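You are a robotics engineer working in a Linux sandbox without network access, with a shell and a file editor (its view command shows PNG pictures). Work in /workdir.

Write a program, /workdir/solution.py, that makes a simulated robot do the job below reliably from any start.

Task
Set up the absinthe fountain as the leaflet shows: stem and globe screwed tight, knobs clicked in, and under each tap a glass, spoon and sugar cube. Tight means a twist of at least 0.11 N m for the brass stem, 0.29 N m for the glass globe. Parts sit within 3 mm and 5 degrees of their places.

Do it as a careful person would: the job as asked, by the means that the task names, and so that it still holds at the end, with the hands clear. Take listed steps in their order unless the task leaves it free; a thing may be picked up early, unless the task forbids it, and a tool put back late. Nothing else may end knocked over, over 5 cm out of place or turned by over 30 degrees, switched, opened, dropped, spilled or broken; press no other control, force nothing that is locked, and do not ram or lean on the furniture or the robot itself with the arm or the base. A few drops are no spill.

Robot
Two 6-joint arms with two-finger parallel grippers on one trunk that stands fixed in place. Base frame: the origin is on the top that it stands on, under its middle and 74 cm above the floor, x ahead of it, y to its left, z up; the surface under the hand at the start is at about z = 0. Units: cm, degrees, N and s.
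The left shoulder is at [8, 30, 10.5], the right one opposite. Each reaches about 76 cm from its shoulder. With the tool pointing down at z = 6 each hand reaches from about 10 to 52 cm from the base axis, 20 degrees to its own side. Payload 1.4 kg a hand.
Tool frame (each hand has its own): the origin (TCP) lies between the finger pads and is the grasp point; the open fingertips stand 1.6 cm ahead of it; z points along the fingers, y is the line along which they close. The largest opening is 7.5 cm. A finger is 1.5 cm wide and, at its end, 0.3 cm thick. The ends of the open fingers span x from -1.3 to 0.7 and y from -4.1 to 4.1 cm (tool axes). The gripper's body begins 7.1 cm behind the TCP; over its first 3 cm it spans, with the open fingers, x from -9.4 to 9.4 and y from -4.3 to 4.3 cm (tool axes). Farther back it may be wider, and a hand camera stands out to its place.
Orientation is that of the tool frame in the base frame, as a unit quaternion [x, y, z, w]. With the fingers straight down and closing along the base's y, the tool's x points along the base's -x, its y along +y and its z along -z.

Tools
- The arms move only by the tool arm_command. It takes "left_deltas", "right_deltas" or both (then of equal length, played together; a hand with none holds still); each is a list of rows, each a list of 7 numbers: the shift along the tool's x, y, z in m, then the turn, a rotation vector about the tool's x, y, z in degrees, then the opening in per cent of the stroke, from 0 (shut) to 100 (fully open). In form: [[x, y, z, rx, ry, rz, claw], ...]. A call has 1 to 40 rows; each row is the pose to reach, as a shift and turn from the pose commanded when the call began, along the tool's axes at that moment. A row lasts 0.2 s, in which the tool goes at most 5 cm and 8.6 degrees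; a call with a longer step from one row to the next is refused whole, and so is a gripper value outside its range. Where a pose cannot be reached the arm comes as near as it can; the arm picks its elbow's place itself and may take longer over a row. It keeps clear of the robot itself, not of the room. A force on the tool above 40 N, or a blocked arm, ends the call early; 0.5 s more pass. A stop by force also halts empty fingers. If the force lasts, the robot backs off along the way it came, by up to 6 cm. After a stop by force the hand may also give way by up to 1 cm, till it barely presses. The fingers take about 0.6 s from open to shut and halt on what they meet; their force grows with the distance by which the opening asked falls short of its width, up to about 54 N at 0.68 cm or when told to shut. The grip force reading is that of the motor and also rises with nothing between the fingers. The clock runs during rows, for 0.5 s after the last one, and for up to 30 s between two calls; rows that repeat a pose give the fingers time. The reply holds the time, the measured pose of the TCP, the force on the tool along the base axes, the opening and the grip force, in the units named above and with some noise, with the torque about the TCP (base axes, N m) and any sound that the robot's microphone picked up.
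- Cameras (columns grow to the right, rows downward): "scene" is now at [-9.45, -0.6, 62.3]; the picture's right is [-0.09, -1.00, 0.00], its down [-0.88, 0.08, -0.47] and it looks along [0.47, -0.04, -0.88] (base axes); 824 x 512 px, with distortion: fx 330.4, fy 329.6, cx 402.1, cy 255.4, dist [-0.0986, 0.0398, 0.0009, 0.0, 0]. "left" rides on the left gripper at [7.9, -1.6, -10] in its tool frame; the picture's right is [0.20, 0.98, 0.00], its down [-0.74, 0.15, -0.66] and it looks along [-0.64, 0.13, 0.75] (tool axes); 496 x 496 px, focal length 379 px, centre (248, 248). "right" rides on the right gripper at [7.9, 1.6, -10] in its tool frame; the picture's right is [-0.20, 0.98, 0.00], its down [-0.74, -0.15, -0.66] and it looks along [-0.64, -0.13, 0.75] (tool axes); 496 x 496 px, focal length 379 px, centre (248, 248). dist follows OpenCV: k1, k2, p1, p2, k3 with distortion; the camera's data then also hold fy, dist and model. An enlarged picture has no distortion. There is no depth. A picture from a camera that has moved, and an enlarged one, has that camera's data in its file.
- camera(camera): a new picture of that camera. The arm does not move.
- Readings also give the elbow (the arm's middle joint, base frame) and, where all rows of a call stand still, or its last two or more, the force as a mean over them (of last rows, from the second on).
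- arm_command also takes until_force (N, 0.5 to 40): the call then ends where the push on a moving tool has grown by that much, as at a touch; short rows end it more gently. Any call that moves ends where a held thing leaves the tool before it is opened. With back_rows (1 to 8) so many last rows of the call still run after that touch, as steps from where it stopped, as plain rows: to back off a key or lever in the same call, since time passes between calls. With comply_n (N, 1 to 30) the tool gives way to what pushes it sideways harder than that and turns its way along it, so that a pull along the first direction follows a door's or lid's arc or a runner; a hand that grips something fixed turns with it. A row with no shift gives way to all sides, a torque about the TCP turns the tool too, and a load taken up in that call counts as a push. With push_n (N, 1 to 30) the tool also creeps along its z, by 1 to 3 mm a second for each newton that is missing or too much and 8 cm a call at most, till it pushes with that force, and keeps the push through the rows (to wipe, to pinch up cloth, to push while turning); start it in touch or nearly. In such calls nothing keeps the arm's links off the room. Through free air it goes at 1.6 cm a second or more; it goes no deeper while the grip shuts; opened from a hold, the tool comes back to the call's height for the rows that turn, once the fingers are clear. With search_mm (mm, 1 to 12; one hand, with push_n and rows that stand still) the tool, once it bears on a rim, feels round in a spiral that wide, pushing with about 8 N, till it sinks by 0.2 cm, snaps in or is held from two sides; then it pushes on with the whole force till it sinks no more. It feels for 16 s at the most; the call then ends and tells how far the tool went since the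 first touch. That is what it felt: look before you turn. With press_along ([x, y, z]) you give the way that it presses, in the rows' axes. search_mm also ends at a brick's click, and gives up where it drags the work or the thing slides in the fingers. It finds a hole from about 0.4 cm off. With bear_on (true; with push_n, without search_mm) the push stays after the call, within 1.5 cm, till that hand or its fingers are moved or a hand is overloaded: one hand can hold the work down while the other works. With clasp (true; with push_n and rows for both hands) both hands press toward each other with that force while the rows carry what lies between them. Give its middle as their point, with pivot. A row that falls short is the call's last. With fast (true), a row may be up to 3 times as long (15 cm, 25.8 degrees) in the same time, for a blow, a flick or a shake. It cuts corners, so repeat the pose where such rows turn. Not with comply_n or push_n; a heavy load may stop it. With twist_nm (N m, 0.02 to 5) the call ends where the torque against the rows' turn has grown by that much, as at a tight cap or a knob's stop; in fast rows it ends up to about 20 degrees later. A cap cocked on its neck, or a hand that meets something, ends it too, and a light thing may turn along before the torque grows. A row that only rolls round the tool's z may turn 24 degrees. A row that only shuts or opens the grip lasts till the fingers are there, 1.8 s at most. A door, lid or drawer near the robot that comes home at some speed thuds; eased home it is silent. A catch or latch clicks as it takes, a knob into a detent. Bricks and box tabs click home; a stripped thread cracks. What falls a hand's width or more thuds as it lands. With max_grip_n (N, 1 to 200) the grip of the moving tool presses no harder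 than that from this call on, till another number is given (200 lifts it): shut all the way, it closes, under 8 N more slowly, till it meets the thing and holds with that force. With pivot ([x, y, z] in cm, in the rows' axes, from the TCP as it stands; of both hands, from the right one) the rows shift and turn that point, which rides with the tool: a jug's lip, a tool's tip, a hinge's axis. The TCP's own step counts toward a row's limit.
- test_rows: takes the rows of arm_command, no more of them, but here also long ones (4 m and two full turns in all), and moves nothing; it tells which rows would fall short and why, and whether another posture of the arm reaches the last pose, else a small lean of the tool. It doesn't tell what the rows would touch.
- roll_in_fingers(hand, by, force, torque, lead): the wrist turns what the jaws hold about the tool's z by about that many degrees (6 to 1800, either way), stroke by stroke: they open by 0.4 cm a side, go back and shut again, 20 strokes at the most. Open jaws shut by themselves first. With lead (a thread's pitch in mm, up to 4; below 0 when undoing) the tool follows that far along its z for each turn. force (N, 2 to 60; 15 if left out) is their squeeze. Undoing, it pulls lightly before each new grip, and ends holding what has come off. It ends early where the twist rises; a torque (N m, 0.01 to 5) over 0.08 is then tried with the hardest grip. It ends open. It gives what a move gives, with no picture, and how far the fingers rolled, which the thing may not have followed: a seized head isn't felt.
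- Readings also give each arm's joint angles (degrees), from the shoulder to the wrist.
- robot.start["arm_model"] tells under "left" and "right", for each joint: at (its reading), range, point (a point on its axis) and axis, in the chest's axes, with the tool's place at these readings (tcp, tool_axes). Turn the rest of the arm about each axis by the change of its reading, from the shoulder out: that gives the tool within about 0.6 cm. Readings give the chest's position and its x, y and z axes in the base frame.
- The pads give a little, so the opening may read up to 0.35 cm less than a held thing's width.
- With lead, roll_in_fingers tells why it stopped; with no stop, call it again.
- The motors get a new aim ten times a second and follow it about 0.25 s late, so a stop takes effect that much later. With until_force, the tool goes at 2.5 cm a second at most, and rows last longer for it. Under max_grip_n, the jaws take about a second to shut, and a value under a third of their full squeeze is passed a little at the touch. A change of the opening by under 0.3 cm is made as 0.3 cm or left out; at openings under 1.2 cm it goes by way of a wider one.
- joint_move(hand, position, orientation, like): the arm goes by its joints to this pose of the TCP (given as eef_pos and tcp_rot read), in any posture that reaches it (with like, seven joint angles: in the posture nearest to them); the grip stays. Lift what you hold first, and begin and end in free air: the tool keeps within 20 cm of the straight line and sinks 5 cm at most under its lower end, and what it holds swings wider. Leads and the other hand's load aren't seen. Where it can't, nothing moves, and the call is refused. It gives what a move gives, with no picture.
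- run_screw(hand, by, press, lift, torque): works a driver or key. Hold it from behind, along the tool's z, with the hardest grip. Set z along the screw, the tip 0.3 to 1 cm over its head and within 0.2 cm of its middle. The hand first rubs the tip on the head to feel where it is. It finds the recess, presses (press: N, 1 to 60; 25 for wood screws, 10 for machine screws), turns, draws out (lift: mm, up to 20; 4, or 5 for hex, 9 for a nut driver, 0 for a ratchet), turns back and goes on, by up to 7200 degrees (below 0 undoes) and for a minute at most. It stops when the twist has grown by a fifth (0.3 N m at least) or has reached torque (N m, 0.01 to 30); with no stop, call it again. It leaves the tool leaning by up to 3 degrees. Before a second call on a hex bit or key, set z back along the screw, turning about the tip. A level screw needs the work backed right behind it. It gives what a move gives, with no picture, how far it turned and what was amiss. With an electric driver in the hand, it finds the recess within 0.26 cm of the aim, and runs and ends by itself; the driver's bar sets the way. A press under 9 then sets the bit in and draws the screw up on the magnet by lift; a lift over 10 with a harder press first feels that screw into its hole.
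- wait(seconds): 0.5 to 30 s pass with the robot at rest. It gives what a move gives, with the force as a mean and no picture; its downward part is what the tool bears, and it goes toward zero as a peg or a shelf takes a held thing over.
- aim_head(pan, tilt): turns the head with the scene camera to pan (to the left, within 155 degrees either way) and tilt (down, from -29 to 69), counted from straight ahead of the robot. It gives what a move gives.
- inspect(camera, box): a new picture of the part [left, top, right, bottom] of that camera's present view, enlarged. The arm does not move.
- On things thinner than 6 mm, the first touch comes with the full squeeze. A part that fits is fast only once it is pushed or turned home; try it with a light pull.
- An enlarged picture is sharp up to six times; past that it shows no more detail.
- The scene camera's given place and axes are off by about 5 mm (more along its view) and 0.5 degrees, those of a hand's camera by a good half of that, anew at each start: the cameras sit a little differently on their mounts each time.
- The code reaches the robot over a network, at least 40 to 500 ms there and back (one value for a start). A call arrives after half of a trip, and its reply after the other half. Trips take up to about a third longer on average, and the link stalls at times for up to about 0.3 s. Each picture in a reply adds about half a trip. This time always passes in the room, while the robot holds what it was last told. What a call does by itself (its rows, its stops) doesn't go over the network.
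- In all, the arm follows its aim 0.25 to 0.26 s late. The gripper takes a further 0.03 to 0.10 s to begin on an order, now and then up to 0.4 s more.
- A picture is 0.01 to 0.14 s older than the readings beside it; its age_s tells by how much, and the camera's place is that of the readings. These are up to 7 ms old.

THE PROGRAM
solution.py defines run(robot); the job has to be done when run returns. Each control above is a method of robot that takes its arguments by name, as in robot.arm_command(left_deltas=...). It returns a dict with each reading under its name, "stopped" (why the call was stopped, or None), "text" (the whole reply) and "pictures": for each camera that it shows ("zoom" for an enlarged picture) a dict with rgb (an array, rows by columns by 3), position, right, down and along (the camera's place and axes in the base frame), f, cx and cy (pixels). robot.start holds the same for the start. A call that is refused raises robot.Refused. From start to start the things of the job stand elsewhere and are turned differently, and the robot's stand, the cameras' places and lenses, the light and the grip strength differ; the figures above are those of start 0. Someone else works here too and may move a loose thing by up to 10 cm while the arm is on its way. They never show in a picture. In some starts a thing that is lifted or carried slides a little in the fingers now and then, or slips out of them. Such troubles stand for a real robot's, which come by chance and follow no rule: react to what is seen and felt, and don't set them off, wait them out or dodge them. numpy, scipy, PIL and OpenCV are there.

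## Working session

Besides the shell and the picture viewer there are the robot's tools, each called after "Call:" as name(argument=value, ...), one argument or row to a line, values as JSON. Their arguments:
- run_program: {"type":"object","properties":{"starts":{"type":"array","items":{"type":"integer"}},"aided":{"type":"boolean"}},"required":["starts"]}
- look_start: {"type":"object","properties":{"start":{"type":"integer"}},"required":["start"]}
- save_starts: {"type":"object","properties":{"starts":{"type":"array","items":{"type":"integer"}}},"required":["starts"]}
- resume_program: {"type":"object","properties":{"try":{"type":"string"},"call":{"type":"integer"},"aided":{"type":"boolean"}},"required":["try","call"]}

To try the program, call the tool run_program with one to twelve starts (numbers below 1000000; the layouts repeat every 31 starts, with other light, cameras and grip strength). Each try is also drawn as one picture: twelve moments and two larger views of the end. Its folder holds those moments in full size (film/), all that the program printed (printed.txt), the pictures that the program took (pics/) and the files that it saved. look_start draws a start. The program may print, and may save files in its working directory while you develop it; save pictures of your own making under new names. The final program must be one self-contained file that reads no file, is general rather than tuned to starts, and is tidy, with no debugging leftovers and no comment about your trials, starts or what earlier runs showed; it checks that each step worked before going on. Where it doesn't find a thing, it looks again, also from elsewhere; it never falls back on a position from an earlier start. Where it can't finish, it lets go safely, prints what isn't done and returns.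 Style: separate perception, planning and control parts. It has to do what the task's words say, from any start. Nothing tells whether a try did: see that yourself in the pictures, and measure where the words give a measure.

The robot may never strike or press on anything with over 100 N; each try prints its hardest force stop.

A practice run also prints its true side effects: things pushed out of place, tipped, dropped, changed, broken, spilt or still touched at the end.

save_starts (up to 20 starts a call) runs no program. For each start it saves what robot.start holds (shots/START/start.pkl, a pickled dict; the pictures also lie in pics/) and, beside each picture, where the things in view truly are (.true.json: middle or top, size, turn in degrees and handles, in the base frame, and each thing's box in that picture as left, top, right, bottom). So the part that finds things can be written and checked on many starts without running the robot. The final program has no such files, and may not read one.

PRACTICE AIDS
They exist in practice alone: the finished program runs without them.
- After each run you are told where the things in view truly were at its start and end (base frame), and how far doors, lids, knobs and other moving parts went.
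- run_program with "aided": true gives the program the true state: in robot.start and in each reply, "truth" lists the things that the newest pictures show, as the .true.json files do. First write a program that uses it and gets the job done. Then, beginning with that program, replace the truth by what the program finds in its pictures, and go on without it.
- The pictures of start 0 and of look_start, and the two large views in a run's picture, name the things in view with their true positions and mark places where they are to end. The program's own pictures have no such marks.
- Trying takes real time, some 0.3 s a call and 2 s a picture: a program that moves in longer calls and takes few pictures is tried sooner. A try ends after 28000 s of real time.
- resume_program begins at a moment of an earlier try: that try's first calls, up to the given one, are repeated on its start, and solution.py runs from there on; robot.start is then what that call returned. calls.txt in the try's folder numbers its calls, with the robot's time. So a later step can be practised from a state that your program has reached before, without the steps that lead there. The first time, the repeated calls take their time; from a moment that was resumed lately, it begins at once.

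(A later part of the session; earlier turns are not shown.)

```bash
cd /workdir; cat src/35_search.py src/40_arm.py src/45_room.py
```

```text
# ------------------------------------------------------------------------------------------------
# Perception: searching pictures for things
# ------------------------------------------------------------------------------------------------

def ramp(value, none, full):
    return np.clip((value - none) / (full - none), 0, 1)


def table_colour(view):
    """The table's colour in a view: the middle one of the brownish colours."""
    colours = np.log(view.blurred(0.7)[::4, ::4].reshape(-1, 3) + 8)
    red, yellow = -np.diff(colours).T
    brown = (red > 0.12) & (yellow > 0.1) & (yellow < 2 * red)
    return np.median(colours[brown] if brown.mean() > 0.03 else colours, 0)


def tint_maps(view, table):
    """How much each pixel looks like each tint, "none" being the bare table.

    Colours count from the table's, so that the light and the camera's cast drop out.
    """
    level = np.log(view.blurred(0.7) + 8) - table
    light, red, yellow = level.mean(2), level[..., 0] - level[..., 1], level[..., 1] - level[..., 2]
    grey = ramp(red, -0.08, -0.16) * ramp(yellow, -0.06, -0.15)
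    greenish = ramp(red + 0.15 * light, -0.13, -0.22)
    maps = {"none": ramp(np.abs(red), 0.16, 0.11) * ramp(np.abs(yellow), 0.18, 0.13) * ramp(light, -0.9, -0.6),
            "brass": ramp(yellow - 0.9 * red, 0.16, 0.28) * (1 - greenish),
            "green": greenish * ramp(yellow, -0.09, -0.02),
            "white": grey * ramp(light, -0.1, 0.3),
            "steel": grey * ramp(light, -0.3, 0),
            "clear": ramp(red, -0.06, -0.13) * ramp(yellow, 0, -0.08) * ramp(light, 0.7, 0.5),
            "dark": grey * ramp(light, 0.1, -0.15),
            "wood": ramp(yellow, 0.06, 0.13) * ramp(red, -0.03, 0.02) * ramp(yellow, 0.38, 0.28)}
    return np.array([maps[name] for name in TINTS])


def tint_at(maps, tints, pixels):
    columns, rows = np.moveaxis(pixels.astype(int), -1, 0)
    kept_rows, kept_columns = rows.clip(0, maps.shape[1] - 1), columns.clip(0, maps.shape[2] - 1)
    return maps[tints, kept_rows, kept_columns] * (kept_rows == rows) * (kept_columns == columns)


def grain(kind):
    """The step in which a thing's place is searched for."""
    return 0.8 if kind == "globe" else max(0.45, np.ptp(SHAPES[kind].bounds, axis=0).max() / 32)


@functools.cache
def silhouette(kind, toward_eye):
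    """Points just inside and just outside a thing's silhouette as seen from afar, and the tints inside."""
    sight = unit(toward_eye)
    rows = SHAPES[kind].outline(200 * sight)
    rows = rows[rows[:, 10] > 0]
    rows = rows[np.linspace(0, len(rows) - 1, 90).astype(int)]
    across = unit(np.cross(rows[:, 3:6], sight))
    across *= grain(kind) * np.sign((across * rows[:, 6:9]).sum(1, keepdims=True))
    inner, outer = rows[:, :3] - 0.7 * across, rows[:, :3] + 1.1 * across
    bare = ~hidden_by([Thing(kind, Frame())], outer - 50 * sight, 1e4 * sight)
    return np.array([inner[bare], outer[bare]]), rows[bare, 9].astype(int)


def contrasts(view, maps, kind, pose, shifts):
    """How well the colours show a thing's silhouette when it is shifted from a pose by each of the shifts."""
    eye = apply(inverse(pose), view.frame.world[:3, 3] - shifts.mean(0)) - SHAPES[kind].bounds.mean(0)
    probes, tints = silhouette(kind, tuple(np.round(7 * unit(eye))))
    scores, alive = np.zeros(len(shifts)), np.arange(len(shifts))
    for every in (6, 1):
        pixels = view.project(apply(pose, probes[:, ::every]) + shifts[alive, None, None])[0]
        inner, outer = np.moveaxis(tint_at(maps, tints[::every], pixels), 1, 0)
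        scores[alive] = (inner * (1 - 0.9 * outer)).mean(1)
        alive = np.flatnonzero(scores > 0.2)
    return scores


def floor_under(spots, things):
    """The height on which a part would lie at each spot."""
    heights = np.zeros(len(spots))
    for thing in things:
        if thing.kind in FLOORS:
            local = apply(inverse(thing.pose), spots)[:, :2]
            heights[(np.abs(local) < thing.shape.bounds[1, :2]).all(1)] = FLOORS[thing.kind]
    return heights


def sightings(view, maps, kind, attitudes, area, known, count=6):
    """The likeliest poses at which a view may show a thing. The area is given by two corners."""
    shape, step, eye, found = SHAPES[kind], grain(kind), view.frame.world[:3, 3], []
    spots = np.stack(np.meshgrid(*[np.arange(*limits, step) for limits in np.transpose(area)], 0), -1).reshape(-1, 3)
    spots[:, 2] = floor_under(spots, known) if kind in PARTS and kind != "spoon" else 0
    main_tint = np.bincount(silhouette(kind, (3, 3, 6))[1]).argmax()
    blur = max(0.6, 0.3 * np.median(np.ptp(shape.bounds, axis=0))) * view.f / norm(eye - spots.mean(0))
    nearby = cv2.GaussianBlur(maps[main_tint], (0, 0), blur)[None]
    for attitude in attitudes:
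        middles = spots + apply(attitude, shape.bounds.mean(0))
        chosen = np.flatnonzero(tint_at(nearby, 0, view.project(middles)[0]) > 0.1)
        chosen = chosen[~hidden_by(view.blockers, middles[chosen], eye)]
        for thing in known:
            chosen = chosen[thing.shape.distance(apply(inverse(thing.pose), middles[chosen])) > -0.1]
        period = 360 // len(TURNS[kind]) if abs(attitude[2, 2]) > 0.99 else 360
        turn = min(70 * step / norm(apply(attitude, shape.corners)[:, :2]).max(), 20)
        poses = rot_z(np.arange(0, period, turn)) @ attitude
        cells = np.unique(np.round(4 * unit(eye - middles[chosen])), axis=0, return_inverse=True)[1].ravel()
        for cell in np.unique(cells):
            shifts = spots[chosen[cells == cell]]
            scores = np.array([contrasts(view, maps, kind, pose, shifts) for pose in poses])
            for i, j in zip(*np.unravel_index(np.argsort(-scores, axis=None)[:150], scores.shape)):
                if scores[i, j] > 0.25:
                    found.append((scores[i, j], Thing(kind, Frame(shift(*shifts[j]) @ poses[i]))))
    kept, passed = [], []
    for _, thing in sorted(found, key=lambda item: -item[0]):
        if len(kept) < count and not any(alike(kind, thing.pose, pose, 6 * step, 50) for pose in passed):
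            passed.append(thing.pose)
            kept += [] if intrudes(thing, known, 1 + step) else [thing]
    return kept


def intrudes(thing, others, depth):
    """Whether a thing and another would stick into each other, by this depth or with a good part."""
    for other in others:
        apart = norm(other.middle - thing.middle)
        for a, b in ((thing, other), (other, thing)) if apart < 45 else ():
            gaps = b.shape.distance(apply(inverse(b.pose) @ a.pose, a.shape.skin))
            if gaps.min() < -depth or (gaps < -0.1 * depth).mean() > 0.3 or (a.kind == b.kind and apart < 1.4):
                return True
    return False


def misfit(kind, pose, goal):
    """Distance and angle between two poses of a thing, leaving out turns that change nothing."""
    middle = SHAPES[kind].bounds.mean(0)
    if len(TURNS[kind]) > 4:
        angle = lean(inverse(goal) @ pose)
    else:
        angle = min(gap(pose, goal @ turn)[1] for turn in TURNS[kind])
    return norm(apply(pose, middle) - apply(goal, middle)), angle


def alike(kind, pose, other, distance, angle):
    apart, turned = misfit(kind, pose, other)
    return apart < distance and turned < angle


def likeness(view, maps, thing, others):
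    """How well a view shows a thing: by its colours, and by edges all round it with the right tint inside."""
    trace, eye = Trace(view, thing, others), view.frame.world[:3, 3]
    if len(trace) < 12 or trace.visible < 0.4:
        return 0.0
    trace.find_edges(4 * trace.noise + 2)
    points, step = trace.points(), 0.6 * grain(thing.kind)
    pixels, across = view.project(points)[0], max(1.5, step * trace.scale) * trace.normals
    beside = points + step * trace.normals @ view.frame.world[:3, :2].T
    bare = trace.rim & ~hidden_by([thing], beside + 30 * unit(beside - eye), eye)
    tinted = tint_at(maps, trace.tints, pixels - across) * (1 - 0.7 * tint_at(maps, trace.tints, pixels + 1.6 * across))
    scores = trace.misses(1.2 * trace.noise)[1] * (0.25 + 0.75 * tinted)
    sides = np.argsort(np.arctan2(*(pixels - pixels.mean(0))[bare].T))
    if len(sides) < 10:
        return 0.0
    worst = min(scores[bare][side].mean() for side in np.array_split(sides, 5))
    edges = scores[bare].mean() * (0.7 + 0.3 * min(1, 2.5 * worst)) * min(1, 0.5 + 0.7 * trace.visible)
    return (edges + contrasts(view, maps, thing.kind, thing.pose, np.zeros((1, 3)))[0]) / 2


# ------------------------------------------------------------------------------------------------
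# Planning: the arms
# ------------------------------------------------------------------------------------------------

LOWER = np.array([-140, -88, 22, -88, -88, -118.0])
UPPER = np.array([140, 118, 175, 88, 88, 118.0])
RAISED = np.array([0, -10, 80, 40, 0, 0.0])
PARKED = np.array([0, -24, 76, -14, 0, 0.0])
UPPER_ARM, FOREARM, WRIST = np.array([0, 0, 26.4]), np.array([-6, 0, 24.5]), np.array([0, 0, 7.4])
TOOL = np.array([4.4, 0, 16.63])

# How far an arm may be off its readings: its foot's place and lean, then its six joints.
ARM_SPREAD = np.array([0.8, 0.6, 0.4, 0.5, 0.7, 0.3, 0.6, 0.6, 0.8, 2.2, 1.5, 2.0])
STIFFNESS = np.array([80, 80, 80, 10, 10, 10.0])   # of the joints, in N m a radian
ARM_PLAY = np.diag(np.square([0.08] * 3 + [math.radians(0.25)] * 3))


def link_frames(foot, q):
    """The frames of the six links and of the tool, for any number of postures."""
    q = np.moveaxis(np.asarray(q, float), -1, 0)
    joints = [rot_z(q[0]), shift(2, 0, 0) @ rot_y(q[1]), shift(*UPPER_ARM) @ rot_y(q[2]),
              shift(*FOREARM) @ rot_y(q[3]), shift(*WRIST) @ rot_x(q[4]), rot_z(q[5]), shift(*TOOL)]
    return list(itertools.accumulate(joints, np.matmul, initial=foot))[1:]


def joint_angles(T):
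    """The postures that put the tool at poses given from the arm's foot; NaN where there is none."""
    wrist = T[..., :3, 3] - T[..., :3, :3] @ TOOL
    swing = np.degrees(np.arctan2(wrist[..., 1], wrist[..., 0]))
    M = rot_z(-swing) @ T
    pitch = (np.arctan2(M[..., 0, 2], M[..., 2, 2]) + 1) % (2 * np.pi) - 1
    out = norm(wrist[..., :2])
    ahead, high = out - 2 - WRIST[2] * np.sin(pitch), wrist[..., 2] - WRIST[2] * np.cos(pitch)
    a, b = norm(UPPER_ARM), norm(FOREARM)
    cosine = (ahead ** 2 + high ** 2 - a * a - b * b) / (2 * a * b)
    bend = np.arccos(np.where((np.abs(cosine) < 1) & (out > 8), cosine, np.nan))
    shoulder = np.arctan2(ahead, high) - np.arctan2(b * np.sin(bend), a + b * np.cos(bend))
    elbow = bend + math.atan2(-FOREARM[0], FOREARM[2])
    rest = [shoulder, elbow, pitch - shoulder - elbow, -np.arcsin(np.clip(M[..., 1, 2], -1, 1)),
            np.arctan2(M[..., 1, 0], M[..., 1, 1])]
    return np.stack([swing] + [np.degrees(angle) for angle in rest], -1)


def joint_room(q):
    """Degrees left to a joint's limit, or till the wrist is over the arm's foot; below zero past that."""
    pitches = np.radians(np.cumsum(q[..., 1:4], -1))
    links = np.array([UPPER_ARM, FOREARM, WRIST])
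    out = 2 + np.sin(pitches) @ links[:, 2] + np.cos(pitches) @ links[:, 0]
    return np.nan_to_num(np.minimum(np.minimum(q - LOWER, UPPER - q).min(-1), 2 * (out - 8.5)), nan=-99)


class Arm:
    """One arm: its readings, and what the cameras have shown about where it truly is."""

    def __init__(self, name, side):
        self.name, self.side = name, side
        self.foot = shift(6, 30 * side, 10.5)
        self.error, self.doubt = np.zeros(len(ARM_SPREAD)), np.diag(ARM_SPREAD ** 2)
        self.slack = np.eye(4)
        self.frame = Frame()
        self.lens = Frame(parent=self.frame)
        self.q = self.reading = self.width = self.held = self.grip = self.aim = None
        self.opening, self.engaged = OPENING, False
        self.palm = Thing("palm", self.frame, PALM)
        self.pedestal = Thing("pedestal", Frame(self.foot), PEDESTAL)
        self.lens_mount = Thing("lens mount", self.frame, lens_mount_shape(side))
        self.link_shapes = [Shape().solid(rod(a - 0.7 * r * unit(np.subtract(b, a)),
                                              b + 0.7 * r * unit(np.subtract(b, a)), r))
                            for _, a, b, r in LINKS]

    def read(self, reply):
        j, sign = reply[self.name + "_joint angles"], -self.side
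        self.q = np.array([sign * j[0], j[1], j[3], j[4], sign * (j[5] - 90), sign * j[6]])
        self.reading = pose_of(Rotation.from_quat(reply[self.name + "_tcp_rot"]).as_matrix(),
                               reply[self.name + "_eef_pos"])
        self.width = reply[self.name + "_width"]
        self.frame.reset(self.present())

    def true_foot(self, error):
        return self.foot @ from_twist(np.concatenate([error[:3], np.radians(error[3:6])]))

    def links(self, q):
        frames = link_frames(self.true_foot(self.error), q + self.error[6:])
        return frames[:-1] + [frames[-1] @ self.slack]

    def tool(self, q):
        """Where the tool truly is when the joints read q."""
        return self.links(q)[-1]

    def as_read(self, q):
        return link_frames(self.foot, q)[-1]

    def present(self):
        """The tool's true pose now. Its reading is finer than those of the joints."""
        return self.tool(self.q) @ inverse(self.as_read(self.q)) @ self.reading

    def solve(self, T):
        return joint_angles(inverse(self.true_foot(self.error)) @ T @ inverse(self.slack)) - self.error[6:]

    def posture(self):
        q = self.solve(self.present())
        return q if np.isfinite(q).all() else self.q

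    def _screws(self, q, point):
        """How each joint (rows) shifts a point of the tool, in m, and turns the tool."""
        frames = self.links(q)
        axes = np.stack([frame[..., :3, k] for frame, k in zip(frames, (2, 1, 1, 1, 0, 2))], -2)
        levers = point - np.stack([frame[..., :3, 3] for frame in frames[:6]], -2)
        return np.concatenate([np.cross(axes, levers / 100), axes], -1)

    def pressing(self, q, point, down, twist=0):
        """What to command so that the soft joints, held at q, press down on a point and twist clockwise."""
        return q - np.degrees(self._screws(q, point) @ [0, 0, down, 0, 0, twist] / STIFFNESS)

    def _sensitivity(self):
        back = inverse(self.tool(self.q))
        nudged = [self.error + 0.01 * way for way in np.eye(len(self.error))]
        return np.column_stack([to_twist(back @ link_frames(self.true_foot(e), self.q + e[6:])[-1]) / 0.01
                                for e in nudged])

    def loosen(self):
        """Frees the tool's frame for a fit, as far as it is in doubt."""
        self.slack = np.eye(4)
        J = self._sensitivity()
        self.frame.reset(self.present(), J @ self.doubt @ J.T + ARM_PLAY)

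    def learn(self):
        """Takes what a fit made of the tool's frame into the arm's model."""
        frame = self.frame
        gain = self.doubt @ self._sensitivity().T @ np.linalg.inv(frame.covariance)
        self.error = self.error + gain @ to_twist(inverse(frame.expected) @ frame.pose)
        self.doubt = self.doubt - gain @ (frame.covariance - frame.posterior) @ gain.T
        self.doubt = self.doubt + np.diag((0.02 * ARM_SPREAD) ** 2)
        self.slack = inverse(self.present()) @ frame.pose
        frame.reset()

    def fingers(self):
        return Thing("fingers", self.frame, fingers_shape(round(self.width, 1)))

    def _body(self, q, frame):
        frames = self.links(q)
        links = [Thing("link", Frame(frames[link[0]]), shape) for link, shape in zip(LINKS, self.link_shapes)]
        hand = [Thing(part.kind, frame, part.shape) for part in (self.palm, self.lens_mount, self.fingers())]
        return hand + links + [self.pedestal]

    def body(self):
        """The arm as it stands now, as things."""
        return self._body(self.q, self.frame)

    def parked_body(self):
        return self._body(PARKED, Frame(self.tool(PARKED)))


# ------------------------------------------------------------------------------------------------
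# Planning: clearance and paths
# ------------------------------------------------------------------------------------------------

TRAVEL_GAP = 1.5     # kept from everything on the way
FAR = 4.0            # clearances are not told apart beyond this
EFFORT = np.array([0.5, 0.5, 0.4, 0.25, 0.2, 0.12])   # cm that a degree of each joint may move the hand
POLE = Thing("pole", Frame(), Shape().solid(rod((0, 0, 0), (0, 0, 3), 6))
             .solid(np.vstack([rod((0, 0, 0), (0, 0, 30), 3.5), rod((-9, 0, 55), (-9, 0, 70), 9)])))


def fence(x, y, height=200):
    return Thing("fence", Frame(), Shape().solid(box_corners(x, y, (-10, height))))


REACH = np.array([(-3, -105), (71, 105)])        # two corners of the area in which the arms work
UNSEEN = fence((14, 200), (-200, 200), 11)       # where parts may stand that are not found yet


def link_balls():
    rows = []
    for link, a, b, radius in LINKS:
        count = int(norm(np.subtract(b, a)) / radius) + 2
        rows.append((link, np.linspace(a, b, count), np.full(count, radius)))
    return rows


LINK_BALLS = link_balls()


def distances(things, points, radii, floor=0):
    """The least distance from each row of balls to the things and the table."""
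    least = np.minimum((points[..., 2] - radii).min(-1) - floor, FAR)
    low, high = (points - radii[:, None]).min(1) - FAR, (points + radii[:, None]).max(1) + FAR
    for thing in things:
        corners = thing.corners()
        rows = np.flatnonzero(((low < corners.max(0)) & (high > corners.min(0))).all(1))
        if len(rows):
            local = apply(inverse(thing.pose), points[rows])
            outside = np.maximum(np.maximum(thing.shape.bounds[0] - local, local - thing.shape.bounds[1]), 0)
            boxed = norm(outside) - radii
            row, ball = np.nonzero(boxed < least[rows, None].clip(0.01))
            found = thing.shape.distance(local[row, ball]) - radii[ball]
            np.minimum.at(least, rows[row], np.where(outside[row, ball].any(1),
                                                     np.maximum(found, boxed[row, ball]), found))
    return least


class Space:
    """The free space of one arm among things that stand still."""

    def __init__(self, arm, things):
        self.arm, self.things = arm, list(things) + [POLE]

    def clearance(self, q, width, load=None):
        """For each posture, the least distance of the arm, and of a load's points, from anything."""
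        q = np.atleast_2d(q)
        result = np.full(len(q), -9.0)
        good = joint_room(q) > 1.5
        if not good.any():
            return result
        frames = self.arm.links(q[good])
        balls = [finger_balls(round(width, 1)), hand_balls(self.arm.side)]
        balls = np.vstack(balls + ([] if load is None else [np.column_stack([load, np.zeros(len(load))])]))
        hand, radii = apply(frames[-1], balls[:, :3]), balls[:, 3]
        links = [apply(frames[link], centres) for link, centres, _ in LINK_BALLS]
        limbs = np.concatenate([links[0][:, 2:]] + links[1:], 1)
        limb_radii = np.concatenate([r for _, _, r in LINK_BALLS])[2:]
        from_shoulder = apply(inverse(frames[1]), hand)
        from_shoulder[..., 2] -= from_shoulder[..., 2].clip(0, UPPER_ARM[2])
        result[good] = np.min([distances(self.things + [self.arm.pedestal], hand, radii),
                               distances(self.things, limbs, limb_radii) - 0.5,
                               (norm(from_shoulder) - radii).min(1) - LINKS[0][3]], 0)
        return result

    def shades(self, q, point, eye):
        """In which postures the arm hides a point from an eye."""
        frames, hand = self.arm.links(q), hand_balls(self.arm.side)
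        centres = [apply(frames[-1], hand[:, :3])] + [apply(frames[link], c) for link, c, _ in LINK_BALLS]
        radii = np.concatenate([hand[:, 3]] + [r for _, _, r in LINK_BALLS])
        return (norm(np.cross(np.concatenate(centres, 1) - point, unit(eye - point))) < radii + 0.5).any(1)

    def levelled(self, q, upright):
        """Postures near q in which a way given in the tool frame points straight up."""
        if upright is None:
            return q
        T = self.arm.tool(q)
        way = T[:, :3, :3] @ upright
        turn = unit(np.cross(way, UP)) * np.arccos(way[:, 2:].clip(-1, 1))
        T[:, :3, :3] = Rotation.from_rotvec(turn).as_matrix() @ T[:, :3, :3]
        return self.arm.solve(T)

    def leg(self, a, b, upright):
        """Postures from a to b, close enough together for a check."""
        share = np.linspace(0, 1, int(np.abs(b - a) @ EFFORT) + 3)[:, None]
        q = a + share * (b - a)
        level = self.levelled(q, upright)
        return level + (1 - share) * (a - level[0]) + share * (b - level[-1])

    def path(self, start, goal, width, load=None, upright=None):
        """Legs of postures that lead from start to goal, or None. Two trees grow till they meet."""
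        random, ends = np.random.default_rng(0), np.array([start, goal])
        end_gaps, end_points = self.clearance(ends, width, load), self.arm.tool(ends)[:, :3, 3]

        def stretch(a, b):
            """The free beginning of the leg from a to b, and whether that is all of it."""
            q = self.leg(a, b, upright)
            away = norm(self.arm.tool(q)[:, None, :3, 3] - end_points)
            needed = np.minimum((end_gaps - 0.15 + 0.25 * away).min(1), TRAVEL_GAP)
            free = (self.clearance(q[1:], width, load) >= needed[1:]) & (np.abs(np.diff(q, axis=0)).max(1) < 20)
            return (q, True) if free.all() else (q[:free.argmin() + 1], False)

        def nearest(tree, q):
            return tree[norm((np.array([branch[-1] for branch in tree]) - q) * EFFORT).argmin()]

        if stretch(start, goal)[1]:
            return [self.leg(start, goal, upright)]
        trees, routes = ([[start]], [[goal]]), []
        for turn in range(900):
            if len(routes) >= (4 if turn < 150 else 1):
                break
            tree, other = trees[turn % 2], trees[1 - turn % 2]
            targets = start + (random.random((12, 1)) * 1.6 - 0.3).clip(0, 1) * (goal - start)
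            targets += random.normal(size=(12, 6)) * random.random((12, 1)) * [35, 25, 25, 35, 30, 30]
            targets[:, 1] -= 25 * random.random(12)
            targets = self.levelled(targets.clip(LOWER + 4, UPPER - 4), upright)
            target = targets[(self.clearance(targets, width, load) > TRAVEL_GAP + 1).argmax()]
            if not np.isfinite(target).all():
                continue
            branch = nearest(tree, target)
            q, whole = stretch(branch[-1], target)
            if not whole and (len(q) < 5 or not stretch(branch[-1], target := q[len(q) * 2 // 3])[1]):
                continue
            tree.append(branch + [target])
            for facing in (other[0], nearest(other, target)):
                if stretch(target, facing[-1])[1]:
                    routes.append((tree[-1] + facing[::-1])[::-1 if turn % 2 else 1])
                    break
        for route in routes:
            for i in range(len(route)):
                j = next((j for j in range(len(route) - 1, i + 1, -1) if stretch(route[i], route[j])[1]), i + 1)
                del route[i + 1:j]
        best = min(routes, key=lambda r: (norm(np.diff(r, axis=0) * EFFORT) + 6).sum(), default=None)
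        return best and [self.leg(a, b, upright) for a, b in zip(best, best[1:])]
```

```bash
cd /workdir; cat src/47_grasps.py src/48_places.py
```

```text
# ------------------------------------------------------------------------------------------------
# Planning: grasps and stops
# ------------------------------------------------------------------------------------------------

LENS = (7.9, 0, -10)   # about where a hand's camera is, in the tool frame
LIFT = 2.0   # a thing is lifted and lowered by this much straight up


class Grip:
    """A family of grasps on one kind of thing: tool poses in the thing's frame.

    A spot is a point of the thing and how far ahead of the grasp point it lies. Tilts count from
    fingers that point down the thing's axis. Each row of `poses` is one grasp, repeated for all the
    thing's like turns. The open hand comes and goes by `back`. A grip that is not `firm` only
    serves to move a thing about on the table.
    """

    def __init__(self, kind, width, force, spots, tilts, best_tilt, ways=(np.eye(4),), spare=0.9, back=3.5,
                 firm=True):
        self.width, self.force, self.opening = width, force, min(OPENING, width + 2 * spare)
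        self.back, self.firm = back, firm
        shut, opened = finger_balls(width), np.vstack([finger_balls(self.opening), hand_balls(1)])
        poses, costs = [], []
        for (rank, (spot, depth)), tilt, way in itertools.product(enumerate(spots), tilts, ways):
            pose = shift(*spot) @ way @ rot_y(180 - tilt) @ shift(0, 0, -depth)
            gaps = [(SHAPES[kind].distance(apply(pose, b[:, :3])) - b[:, 3]).min() for b in (shut, opened)]
            if (gaps[0] > -0.1 or not firm) and gaps[1] > 0.2:
                hidden = hidden_by([Thing("fingers", Frame(pose), fingers_shape(width))], SHAPES[kind].skin,
                                   apply(pose, LENS)).mean()
                poses.append(TURNS[kind] @ pose)
                costs.append(min(abs(tilt - best_tilt) / 30, 1.5) + 0.5 * rank + 3 * hidden + 4 * (not firm))
        self.poses, self.costs = np.array(poses), np.array(costs)


def on_axis(*spots):
    return [((0, 0, height), depth) for height, depth in spots]


SIDEWAYS = (54, 62, 70, 78, 86, 98, 112, 126, -72, -84, -96, -110, -124)
GRIPS = {
    "stem": [Grip("stem", 2.44, 50, on_axis((6.8, 0.55), (8.8, 0.55)), SIDEWAYS, 64, back=4.5)],
    "glass": [Grip("glass", 5.8, 18, on_axis((9.0, 0)), (-15, 0, 12, 24, 36, 48, 60, 74, 88, -88), 20, back=4.5)],
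    "spoon": [Grip("spoon", 1.0, 25, [((0, -6.9, 0.1), 0.8)], (-36, -24, -12, 0, 12, 24, 33, 42), 10,
                   rot_z([90, 270]), 0.8, 2.5)],
    "cube": [Grip("cube", 1.6, 10, on_axis((1.05, 1.1), (1.15, 1.25)), (-15, 0, 12, 24, 34, 44), 5, spare=0.55,
                  back=2.5)],
    "crossarm": [Grip("crossarm", 3.3, 40, on_axis((1.9, 0.3), (2.5, 1.1)), (10, 24, 34, 43, 50), 35,
                      rot_z(range(0, 180, 15)))],
    "knob": [Grip("knob", 1.76, 50, on_axis((2.7, 1.05), (2.7, 1.28)), SIDEWAYS, 62, spare=0.7, back=3),
             Grip("knob", 1.9, 20, on_axis((2.7, 1.28)), (75, 100, 128), 90, rot_x([-30, 30, 150, 210]), 1.0, 3, False),
             Grip("knob", 3.6, 20, on_axis((1.8, 1.28)), (75, 100, 128), 90, rot_x([-90, 90]), 0.7, 3, False)],
    "globe": [Grip("globe", 5.4, 40, on_axis((10.5, 0.5)), (15, 40, 50, 60, 70, 80, 90, -90), 62, back=4.5)],
    "lid": [Grip("lid", 1.56, 35, on_axis((3.15, 0.95), (3.3, 1.2)), (0, 20, 40, 48, 52, 56), 50, back=2.5)],
}
TWISTS = {
    "stem": Grip("stem", 2.44, 50, on_axis((6.8, 0.3), (8.8, 0.3)), (36, 44, 52, 60, 70, 80), 55, back=4),
    "globe": Grip("globe", 5.4, 40, on_axis((10.5, 0.3)), (40, 48, 56, 64, 72, 80), 60, back=4),
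}
HOVER = 0.5
PUSH = Grip("knob", 0, 30, on_axis((KNOB_HEIGHT + HOVER, 1.6)), range(-28, 44, 4), 0, spare=0, back=2.5)


def pose_costs(space, grip, tools, lift):
    """What it costs to take or leave a thing with the tool at these poses; infinite where it can't."""
    shape, tools = tools.shape[:-2], tools.reshape(-1, 4, 4)
    stages = [(0, 0, grip.opening, 0.08), (0, lift, grip.width, 0.5), (grip.back, 0, grip.opening, 0.5),
              (grip.back / 2, 0, grip.opening, 0.2), (0, lift / 2, grip.width, 0.2)]
    balls = np.vstack([finger_balls(grip.opening)[:8], hand_balls(space.arm.side)[[0, 3, -1]]])
    alive = np.flatnonzero((tools[:, 2, :3] @ balls[:, :3].T + tools[:, 2, 3:] > balls[:, 3]).all(1))
    costs = np.zeros(len(tools))
    for check in (False, True):
        for back, up, width, needed in stages if check else stages[:3]:
            q = space.arm.solve(shift(0, 0, up) @ tools[alive] @ shift(0, 0, -back))
            room = np.minimum(joint_room(q), 81 - np.nan_to_num(np.abs(q[:, 4])))
            alive, q, room = alive[room > 2.5], q[room > 2.5], room[room > 2.5]
            if check and len(alive):
                gaps = space.clearance(q, width)
                costs[alive] += 1.5 / room + (q[:, 4] / 170) ** 2 + 0.3 * np.maximum(2 - gaps, 0)
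                alive = alive[gaps > needed]
    result = np.full(len(tools), np.inf)
    result[alive] = costs[alive]
    return result.reshape(shape)


class Goal:
    """Where a thing is to go: equally good poses, on the base if one is given, each with a cost.

    The thing comes straight down from `lift` above.
    """

    def __init__(self, poses, base=None, lift=LIFT, costs=0):
        self.local, self.base, self.lift = np.reshape(poses, (-1, 4, 4)), base, lift
        self.costs = np.broadcast_to(costs, len(self.local))

    @property
    def poses(self):
        return self.local if self.base is None else self.base.pose @ self.local

    @property
    def pose(self):
        return self.poses[0]

    def only(self, index):
        return Goal(self.local[index], self.base, self.lift)


Hold = collections.namedtuple("Hold", "arm grip grasp")
Route = collections.namedtuple("Route", "cost hold first_stop")


def cheapest_chain(first, last, holding, links, detour):
    """The cheapest run of holds that changes at up to three stops: its cost, first hold and stops."""
    reached, trail, best = first, [], (np.inf, None, [])
    for _ in range(3):
        arrivals = reached + links
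        departures = (arrivals.min(1) + detour)[:, None] + links + holding
        trail.append((arrivals.argmin(1), departures.argmin(0)))
        reached = departures.min(0)
        if (reached + last).min() < best[0]:
            hold, halts = (reached + last).argmin(), []
            for came_with, halted_at in reversed(trail):
                halts.insert(0, halted_at[hold])
                hold = came_with[halts[0]]
            best = (reached + last).min(), hold, halts
    return best


class Planner:
    """Finds how a thing gets to its goal: with which arm and grasp, and by which stops on the table."""

    def __init__(self, arms, things, eye):
        self.arms, self.things, self.eye = arms, things, eye
        self.table, self.fences = np.zeros((0, 2)), [UNSEEN]

    def mark_out(self):
        """Takes the table to lie between the things, and keeps the arms from going far beyond them."""
        spots = np.vstack([thing.corners()[:, :2] for thing in self.things if thing.kind in PARTS | FLOORS])
        sides = ConvexHull(spots).equations
        grid = np.array(list(itertools.product(np.arange(14, 52, 4.0), np.arange(*REACH[:, 1], 4.0))))
        self.table = grid[(grid @ sides[:, :2].T + sides[:, 2]).max(1) < 1]
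        right, left = min(spots[:, 1].min() - 30, -62), max(spots[:, 1].max() + 30, 62)
        self.fences = [fence((REACH[1, 0], 200), (-200, 200)), fence((-200, -28), (-200, 200)),
                       fence((-200, 200), (-200, right)), fence((-200, 200), (left, 200))]

    def imagine(self, gone, added):
        """A planner for the table as it will be without some things and with others."""
        planner = copy.copy(self)
        planner.things = [thing for thing in self.things if thing not in gone] + added
        return planner

    def space(self, arm, without=None, other_parked=True):
        """The arm's free space. What rides on a thing is left out with it."""
        other = self.arms[arm is self.arms[0]]
        things = [thing for thing in self.things if not (without and thing.frame.rides_on(without.frame))]
        return Space(arm, things + self.fences + (other.parked_body() if other_parked else other.body()))

    def viewpoints(self, arm, point):
        """Postures in which a hand's camera looks down at a point from near by, the handiest first."""
        random, count = np.random.default_rng(0), 4000
        tools = (rot_z(random.uniform(-180, 180, count)) @ rot_y(random.uniform(115, 185, count))
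                 @ rot_z(random.normal(0, 12, count)))
        sight = tools[:, :3, :3] @ arm.mount[:3, :3] @ unit([0, -0.33, 1])
        reach = random.uniform(24, 55, count)
        tools[:, :3, 3] = point - reach[:, None] * sight - tools[:, :3, :3] @ arm.mount[:3, 3]
        q = arm.solve(tools)
        good = (self.space(arm).clearance(q, OPENING) > 3.4) & (joint_room(q) > 6) & (sight[:, 2] < -0.3)
        return q[good][np.argsort(reach[good] + 20 * sight[good, 2])[:60]]

    def goal_costs(self, space, grip, goal, grasps):
        """The cost of each grasp (rows) at each of a goal's poses (columns)."""
        tools = goal.poses @ grasps[:, None]
        costs = pose_costs(space, grip, tools, goal.lift) + goal.costs
        good = np.isfinite(costs)
        if good.any() and goal.base:
            costs[good] += 1.5 * space.shades(space.arm.solve(tools[good]), goal.pose[:3, 3], self.eye)
        return costs if grip.firm or not goal.base else costs + np.inf

    def stops(self, thing, goal):
        """Poses in which a thing could be set down on the way, the handiest first, and their costs."""
        others = [other for other in self.things if other is not thing]
        if thing.kind == "spoon":
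            poses = [glass.pose @ rot_z(yaw) @ shift(0, 0, GLASS_HEIGHT) for glass in others
                     if glass.kind == "glass" and lean(glass.pose) < 5 for yaw in range(0, 360, 20)]
            others, margin = [other for other in others if other.kind != "glass"], 0.8
        else:
            attitudes = RESTS[thing.kind][:1]
            attitudes += [rest for rest in RESTS[thing.kind][1:] if abs(lean(rest) - lean(thing.pose)) < 20]
            turned = [rot_z(yaw) @ attitude for attitude in attitudes
                      for yaw in range(0, 360 // len(TURNS[thing.kind]) if lean(attitude) < 1 else 360, 30)]
            poses = shift(*self.table.T, 0)[:, None] @ np.array(turned)
            others, margin = others + [POLE] + [arm.pedestal for arm in self.arms], 2.5
        poses = np.reshape(poses, (-1, 4, 4))
        outline = thing.shape.skin[::len(thing.shape.skin) // 30 + 1]
        poses = poses[distances(others, apply(poses, outline), np.zeros(len(outline)), -FAR) > margin]
        costs = 5 + 0.02 * (norm(poses[:, :3, 3] - thing.position) + norm(poses[:, :3, 3] - goal.pose[:3, 3]))
        order = np.argsort(costs + np.random.default_rng(0).exponential(1.5, len(costs)))
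        return poses[order], costs[order]

    def route(self, thing, goal, by_stops=True, held=None):
        """The best way to the goal, or None. With a hold given, the thing is in the hand already."""
        spaces = {arm: self.space(arm, thing) for arm in self.arms}
        families = [(arm, grip, grip.poses[:, 0]) for arm in self.arms for grip in GRIPS[thing.kind]]
        holding = np.concatenate([grip.costs for _, grip, _ in families])
        holds, first = [], []
        for arm, grip, _ in families:
            costs = pose_costs(spaces[arm], grip, thing.pose @ grip.poses, LIFT) + (np.inf if held else 0)
            holds += [Hold(arm, grip, row[turn]) for row, turn in zip(grip.poses, costs.argmin(1))]
            first += list(costs.min(1) + grip.costs)
        if held:
            families.append((held.arm, held.grip, held.grasp[None]))
            holds, first, holding = holds + [held], first + [0], np.append(holding, np.inf)

        def leaving(where):
            return np.concatenate([self.goal_costs(spaces[arm], grip, where, grasps)
                                   for arm, grip, grasps in families])

        first, last = np.array(first), leaving(goal).min(1)
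        if np.isfinite(first + last).any():
            return Route((first + last).min(), holds[(first + last).argmin()], goal)
        if not by_stops or np.isinf(first).all() or np.isinf(last).all():
            return None
        (stops, detours), turns = self.stops(thing, goal), TURNS[thing.kind]
        links, cost = np.zeros((0, len(holds))), np.inf
        while len(links) < min(len(stops), 600):
            costs = leaving(Goal(stops[len(links):len(links) + 40, None] @ turns))
            links = np.vstack([links, costs.reshape(len(holds), -1, len(turns)).min(2).T])
            cost, hold, halts = cheapest_chain(first, last, holding, links, detours[:len(links)])
            if np.isfinite(cost) and len(links) >= 120 * len(halts) - 40:
                break
        return Route(cost, holds[hold], Goal(stops[halts[0]] @ turns)) if np.isfinite(cost) else None

    def hold(self, thing, grip):
        """The handiest hold on a thing that is to stay about where it is, and its cost."""
        best = np.inf, None
        for arm in self.arms:
            costs = pose_costs(self.space(arm, thing), grip, thing.pose @ grip.poses, 0.7) + grip.costs[:, None]
            if costs.min() < best[0]:
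                best = costs.min(), Hold(arm, grip, grip.poses.reshape(-1, 4, 4)[costs.argmin()])
        return best

    def staging(self, thing, goal):
        """Poses on the table from which a thing gets to its goal in one go."""
        stops = self.stops(thing, goal)[0][:300]
        others = self.imagine([thing], [])
        handy = (pose for pose in stops if others.route(Thing(thing.kind, Frame(pose)), goal, False))
        return np.array(list(itertools.islice(handy, 20)))

    def stroke(self, thing):
        """The best hold to turn an upright part clockwise, or None, and by how many degrees at a time."""
        grip, best = TWISTS[thing.kind], (np.inf, None, 0)
        for arm in self.arms:
            costs = pose_costs(self.space(arm, thing), grip, thing.pose @ grip.poses, 0.4)
            worst = np.maximum.accumulate([np.roll(costs, steps, 1) for steps in range(11)])[3:]
            total = worst + grip.costs[:, None] + 30 / np.arange(3, 11)[:, None, None]
            steps, row, turn = np.unravel_index(total.argmin(), total.shape)
            if total.min() < best[0]:
                best = total.min(), Hold(arm, grip, grip.poses[row, turn]), 10 * (steps + 3)
        return best[1:]

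    def push(self, knob):
        """The hold, with shut fingers over a knob, in which a push strains the wrist least, or None."""
        best = np.inf, None
        for arm in self.arms:
            grasps = PUSH.poses.reshape(-1, 4, 4)
            costs = pose_costs(self.space(arm), PUSH, knob.pose @ grasps, 0.5)
            q = arm.solve(knob.pose @ grasps)
            costs += np.nan_to_num(np.abs(arm.pressing(q, knob.position, 10) - q).max(1))
            if costs.min() < best[0]:
                best = costs.min(), Hold(arm, PUSH, grasps[costs.argmin()])
        return best[1]


# ------------------------------------------------------------------------------------------------
# Planning: the leaflet's places, and which part goes to which
# ------------------------------------------------------------------------------------------------

RIM = SLAB_TOP + GLASS_HEIGHT
HUB_SEAT = BOSS_TOP + STEM_COLLAR
GLOBE_SEAT = HUB_SEAT + HUB_HEIGHT

# How a part in its place may be off: along and about its own axes.
ON_PIN, ON_LEVEL = (0.02, 0.02, 0.25, 0.15, 0.15, 0.01), (0.25, 0.25, 0.02, 0.2, 0.2, 4)
FREEDOM = {"stem": ON_PIN, "glass": ON_LEVEL, "spoon": ON_LEVEL, "cube": ON_LEVEL, "knob": ON_PIN, "globe": ON_PIN,
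           "crossarm": (0.02, 0.02, 0.2, 0.3, 0.3, 3), "lid": (0.15, 0.15, 0.15, 3, 3, 0.01)}


class Place:
    """A part's pose in the base's frame, the place that it rests on, and the thing that is in it.

    The part is lowered from `lift` above its goal, which lies `proud` above the pose.
    """

    def __init__(self, kind, x, z, lift, under=None, proud=0.0):
        self.kind, self.pose, self.lift, self.under, self.proud = kind, shift(x, 0, z), lift, under, proud
        self.thing, self.done = None, False

    def carrier(self, base):
        """The thing that the part is measured from, and its pose in that thing's frame."""
        if self.kind in ("knob", "lid") and self.under.thing:
            return self.under.thing, inverse(self.under.pose) @ self.pose
        return base, self.pose

    def goal(self, base):
        """The lid may come in aslant, since a hand hardly reaches down from so high."""
        carrier, pose = self.carrier(base)
        leans = np.array([0, 6, 12] if self.kind == "lid" else [0])[:, None]
        raised = pose @ shift(0, 0, self.proud + SHAPES[self.kind].bounds[1, 0] * np.sin(np.radians(leans)))
        turns = TURNS[self.kind]
        return Goal(raised @ turns @ rot_y(-leans), carrier, self.lift, np.repeat(0.4 * leans, len(turns)))

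    def seat(self, thing, base, height=0.0):
        """Says that a thing is in this place, or so much above it."""
        carrier, pose = self.carrier(base)
        self.thing, thing.frame.parent = thing, carrier.frame
        thing.frame.reset(shift(0, 0, height) @ pose, FREEDOM[self.kind])

    def error(self, base):
        """How far the part is from its place, in cm and degrees."""
        carrier, pose = self.carrier(base)
        return misfit(self.kind, self.thing.pose, carrier.pose @ pose)

    def is_right(self, base, leeway=1.0):
        """The knobs swing with the crossarm, so that has to be straighter than the rest."""
        distance, angle = self.error(base)
        return distance < 0.17 * leeway and angle < (1.0 if self.kind == "crossarm" else 3.0) * leeway


def leaflet_places():
    """The places in the order of the leaflet's steps."""
    stem = Place("stem", 0, BOSS_TOP, 2.3, proud=0.35)
    glasses = [Place("glass", x, SLAB_TOP, 2) for x in (-RING_X, RING_X)]
    spoons = [Place("spoon", glass.pose[0, 3], RIM, 1.5, glass) for glass in glasses]
    cubes = [Place("cube", spoon.pose[0, 3], RIM + SPOON_THICKNESS, 1.5, spoon) for spoon in spoons]
    crossarm = Place("crossarm", 0, HUB_SEAT, 5.3, stem)
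    knobs = [Place("knob", x, HUB_SEAT + SOCKET_TOP - KNOB_PIN, 2.6, crossarm) for x in (-SOCKET_X, SOCKET_X)]
    globe = Place("globe", 0, GLOBE_SEAT, 2, crossarm, proud=0.3)
    lid = Place("lid", 0, GLOBE_SEAT + GLOBE_HEIGHT - LID_PLUG, 2, globe)
    return [stem, *glasses, *spoons, *cubes, crossarm, *knobs, globe, lid]


def rehearse(planner, base, moves, by_stops):
    """What it would cost to make these moves, each a thing and a place, in their order."""
    cost = 0
    for thing, place in moves:
        route = planner.route(thing, place.goal(base), by_stops)
        if route is None:
            return np.inf
        cost += route.cost
        planner = planner.imagine([thing], [Thing(thing.kind, Frame(base.pose @ place.pose))])
    return cost


def choose(planner, base, things, places):
    """Which of some like things goes first, and to which of the free places.

    The spoons' handles may point to either side; that is settled before the first is laid.
    """
    flips = (0, 180) if len(places) == 2 and places[0].kind == "spoon" else (0,)
    best = np.inf, things[0], places[0], places[0].pose
    for by_stops in (False, True):
        for flip, ordered, filled in itertools.product(flips, *map(itertools.permutations, (things, places))):
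            trials = [copy.copy(place) for place in filled]
            for trial in trials:
                trial.pose = trial.pose @ rot_z(flip)
            cost = rehearse(planner, base, zip(ordered, trials), by_stops) if len(things) * len(places) > 1 else 0
            best = min(best, (cost, ordered[0], filled[0], flip), key=lambda option: option[0])
        if np.isfinite(best[0]):
            for place in places:
                place.pose = place.pose @ rot_z(best[3])
            break
    return best[1:3]


def hemmed_in(planner, base, places):
    """Yields the parts that the half-built fountain will put out of reach, each with a better spot."""
    for kind, group in itertools.groupby(places, lambda place: place.kind):
        group = list(group)
        earlier = places[:places.index(group[0])]
        future = planner.imagine([thing for thing in planner.things if thing.kind in {p.kind for p in earlier}],
                                 [Thing(place.kind, Frame(base.pose @ place.pose)) for place in earlier])
        goal = Goal([place.goal(base).poses for place in group], base=None, lift=group[0].lift)
        for thing in [thing for thing in planner.things if thing.kind == kind]:
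            if earlier and kind != "spoon" and future.route(thing, goal) is None:
                spots = future.staging(thing, goal)
                if len(spots):
                    yield thing, Goal(spots[:, None] @ TURNS[kind])
```

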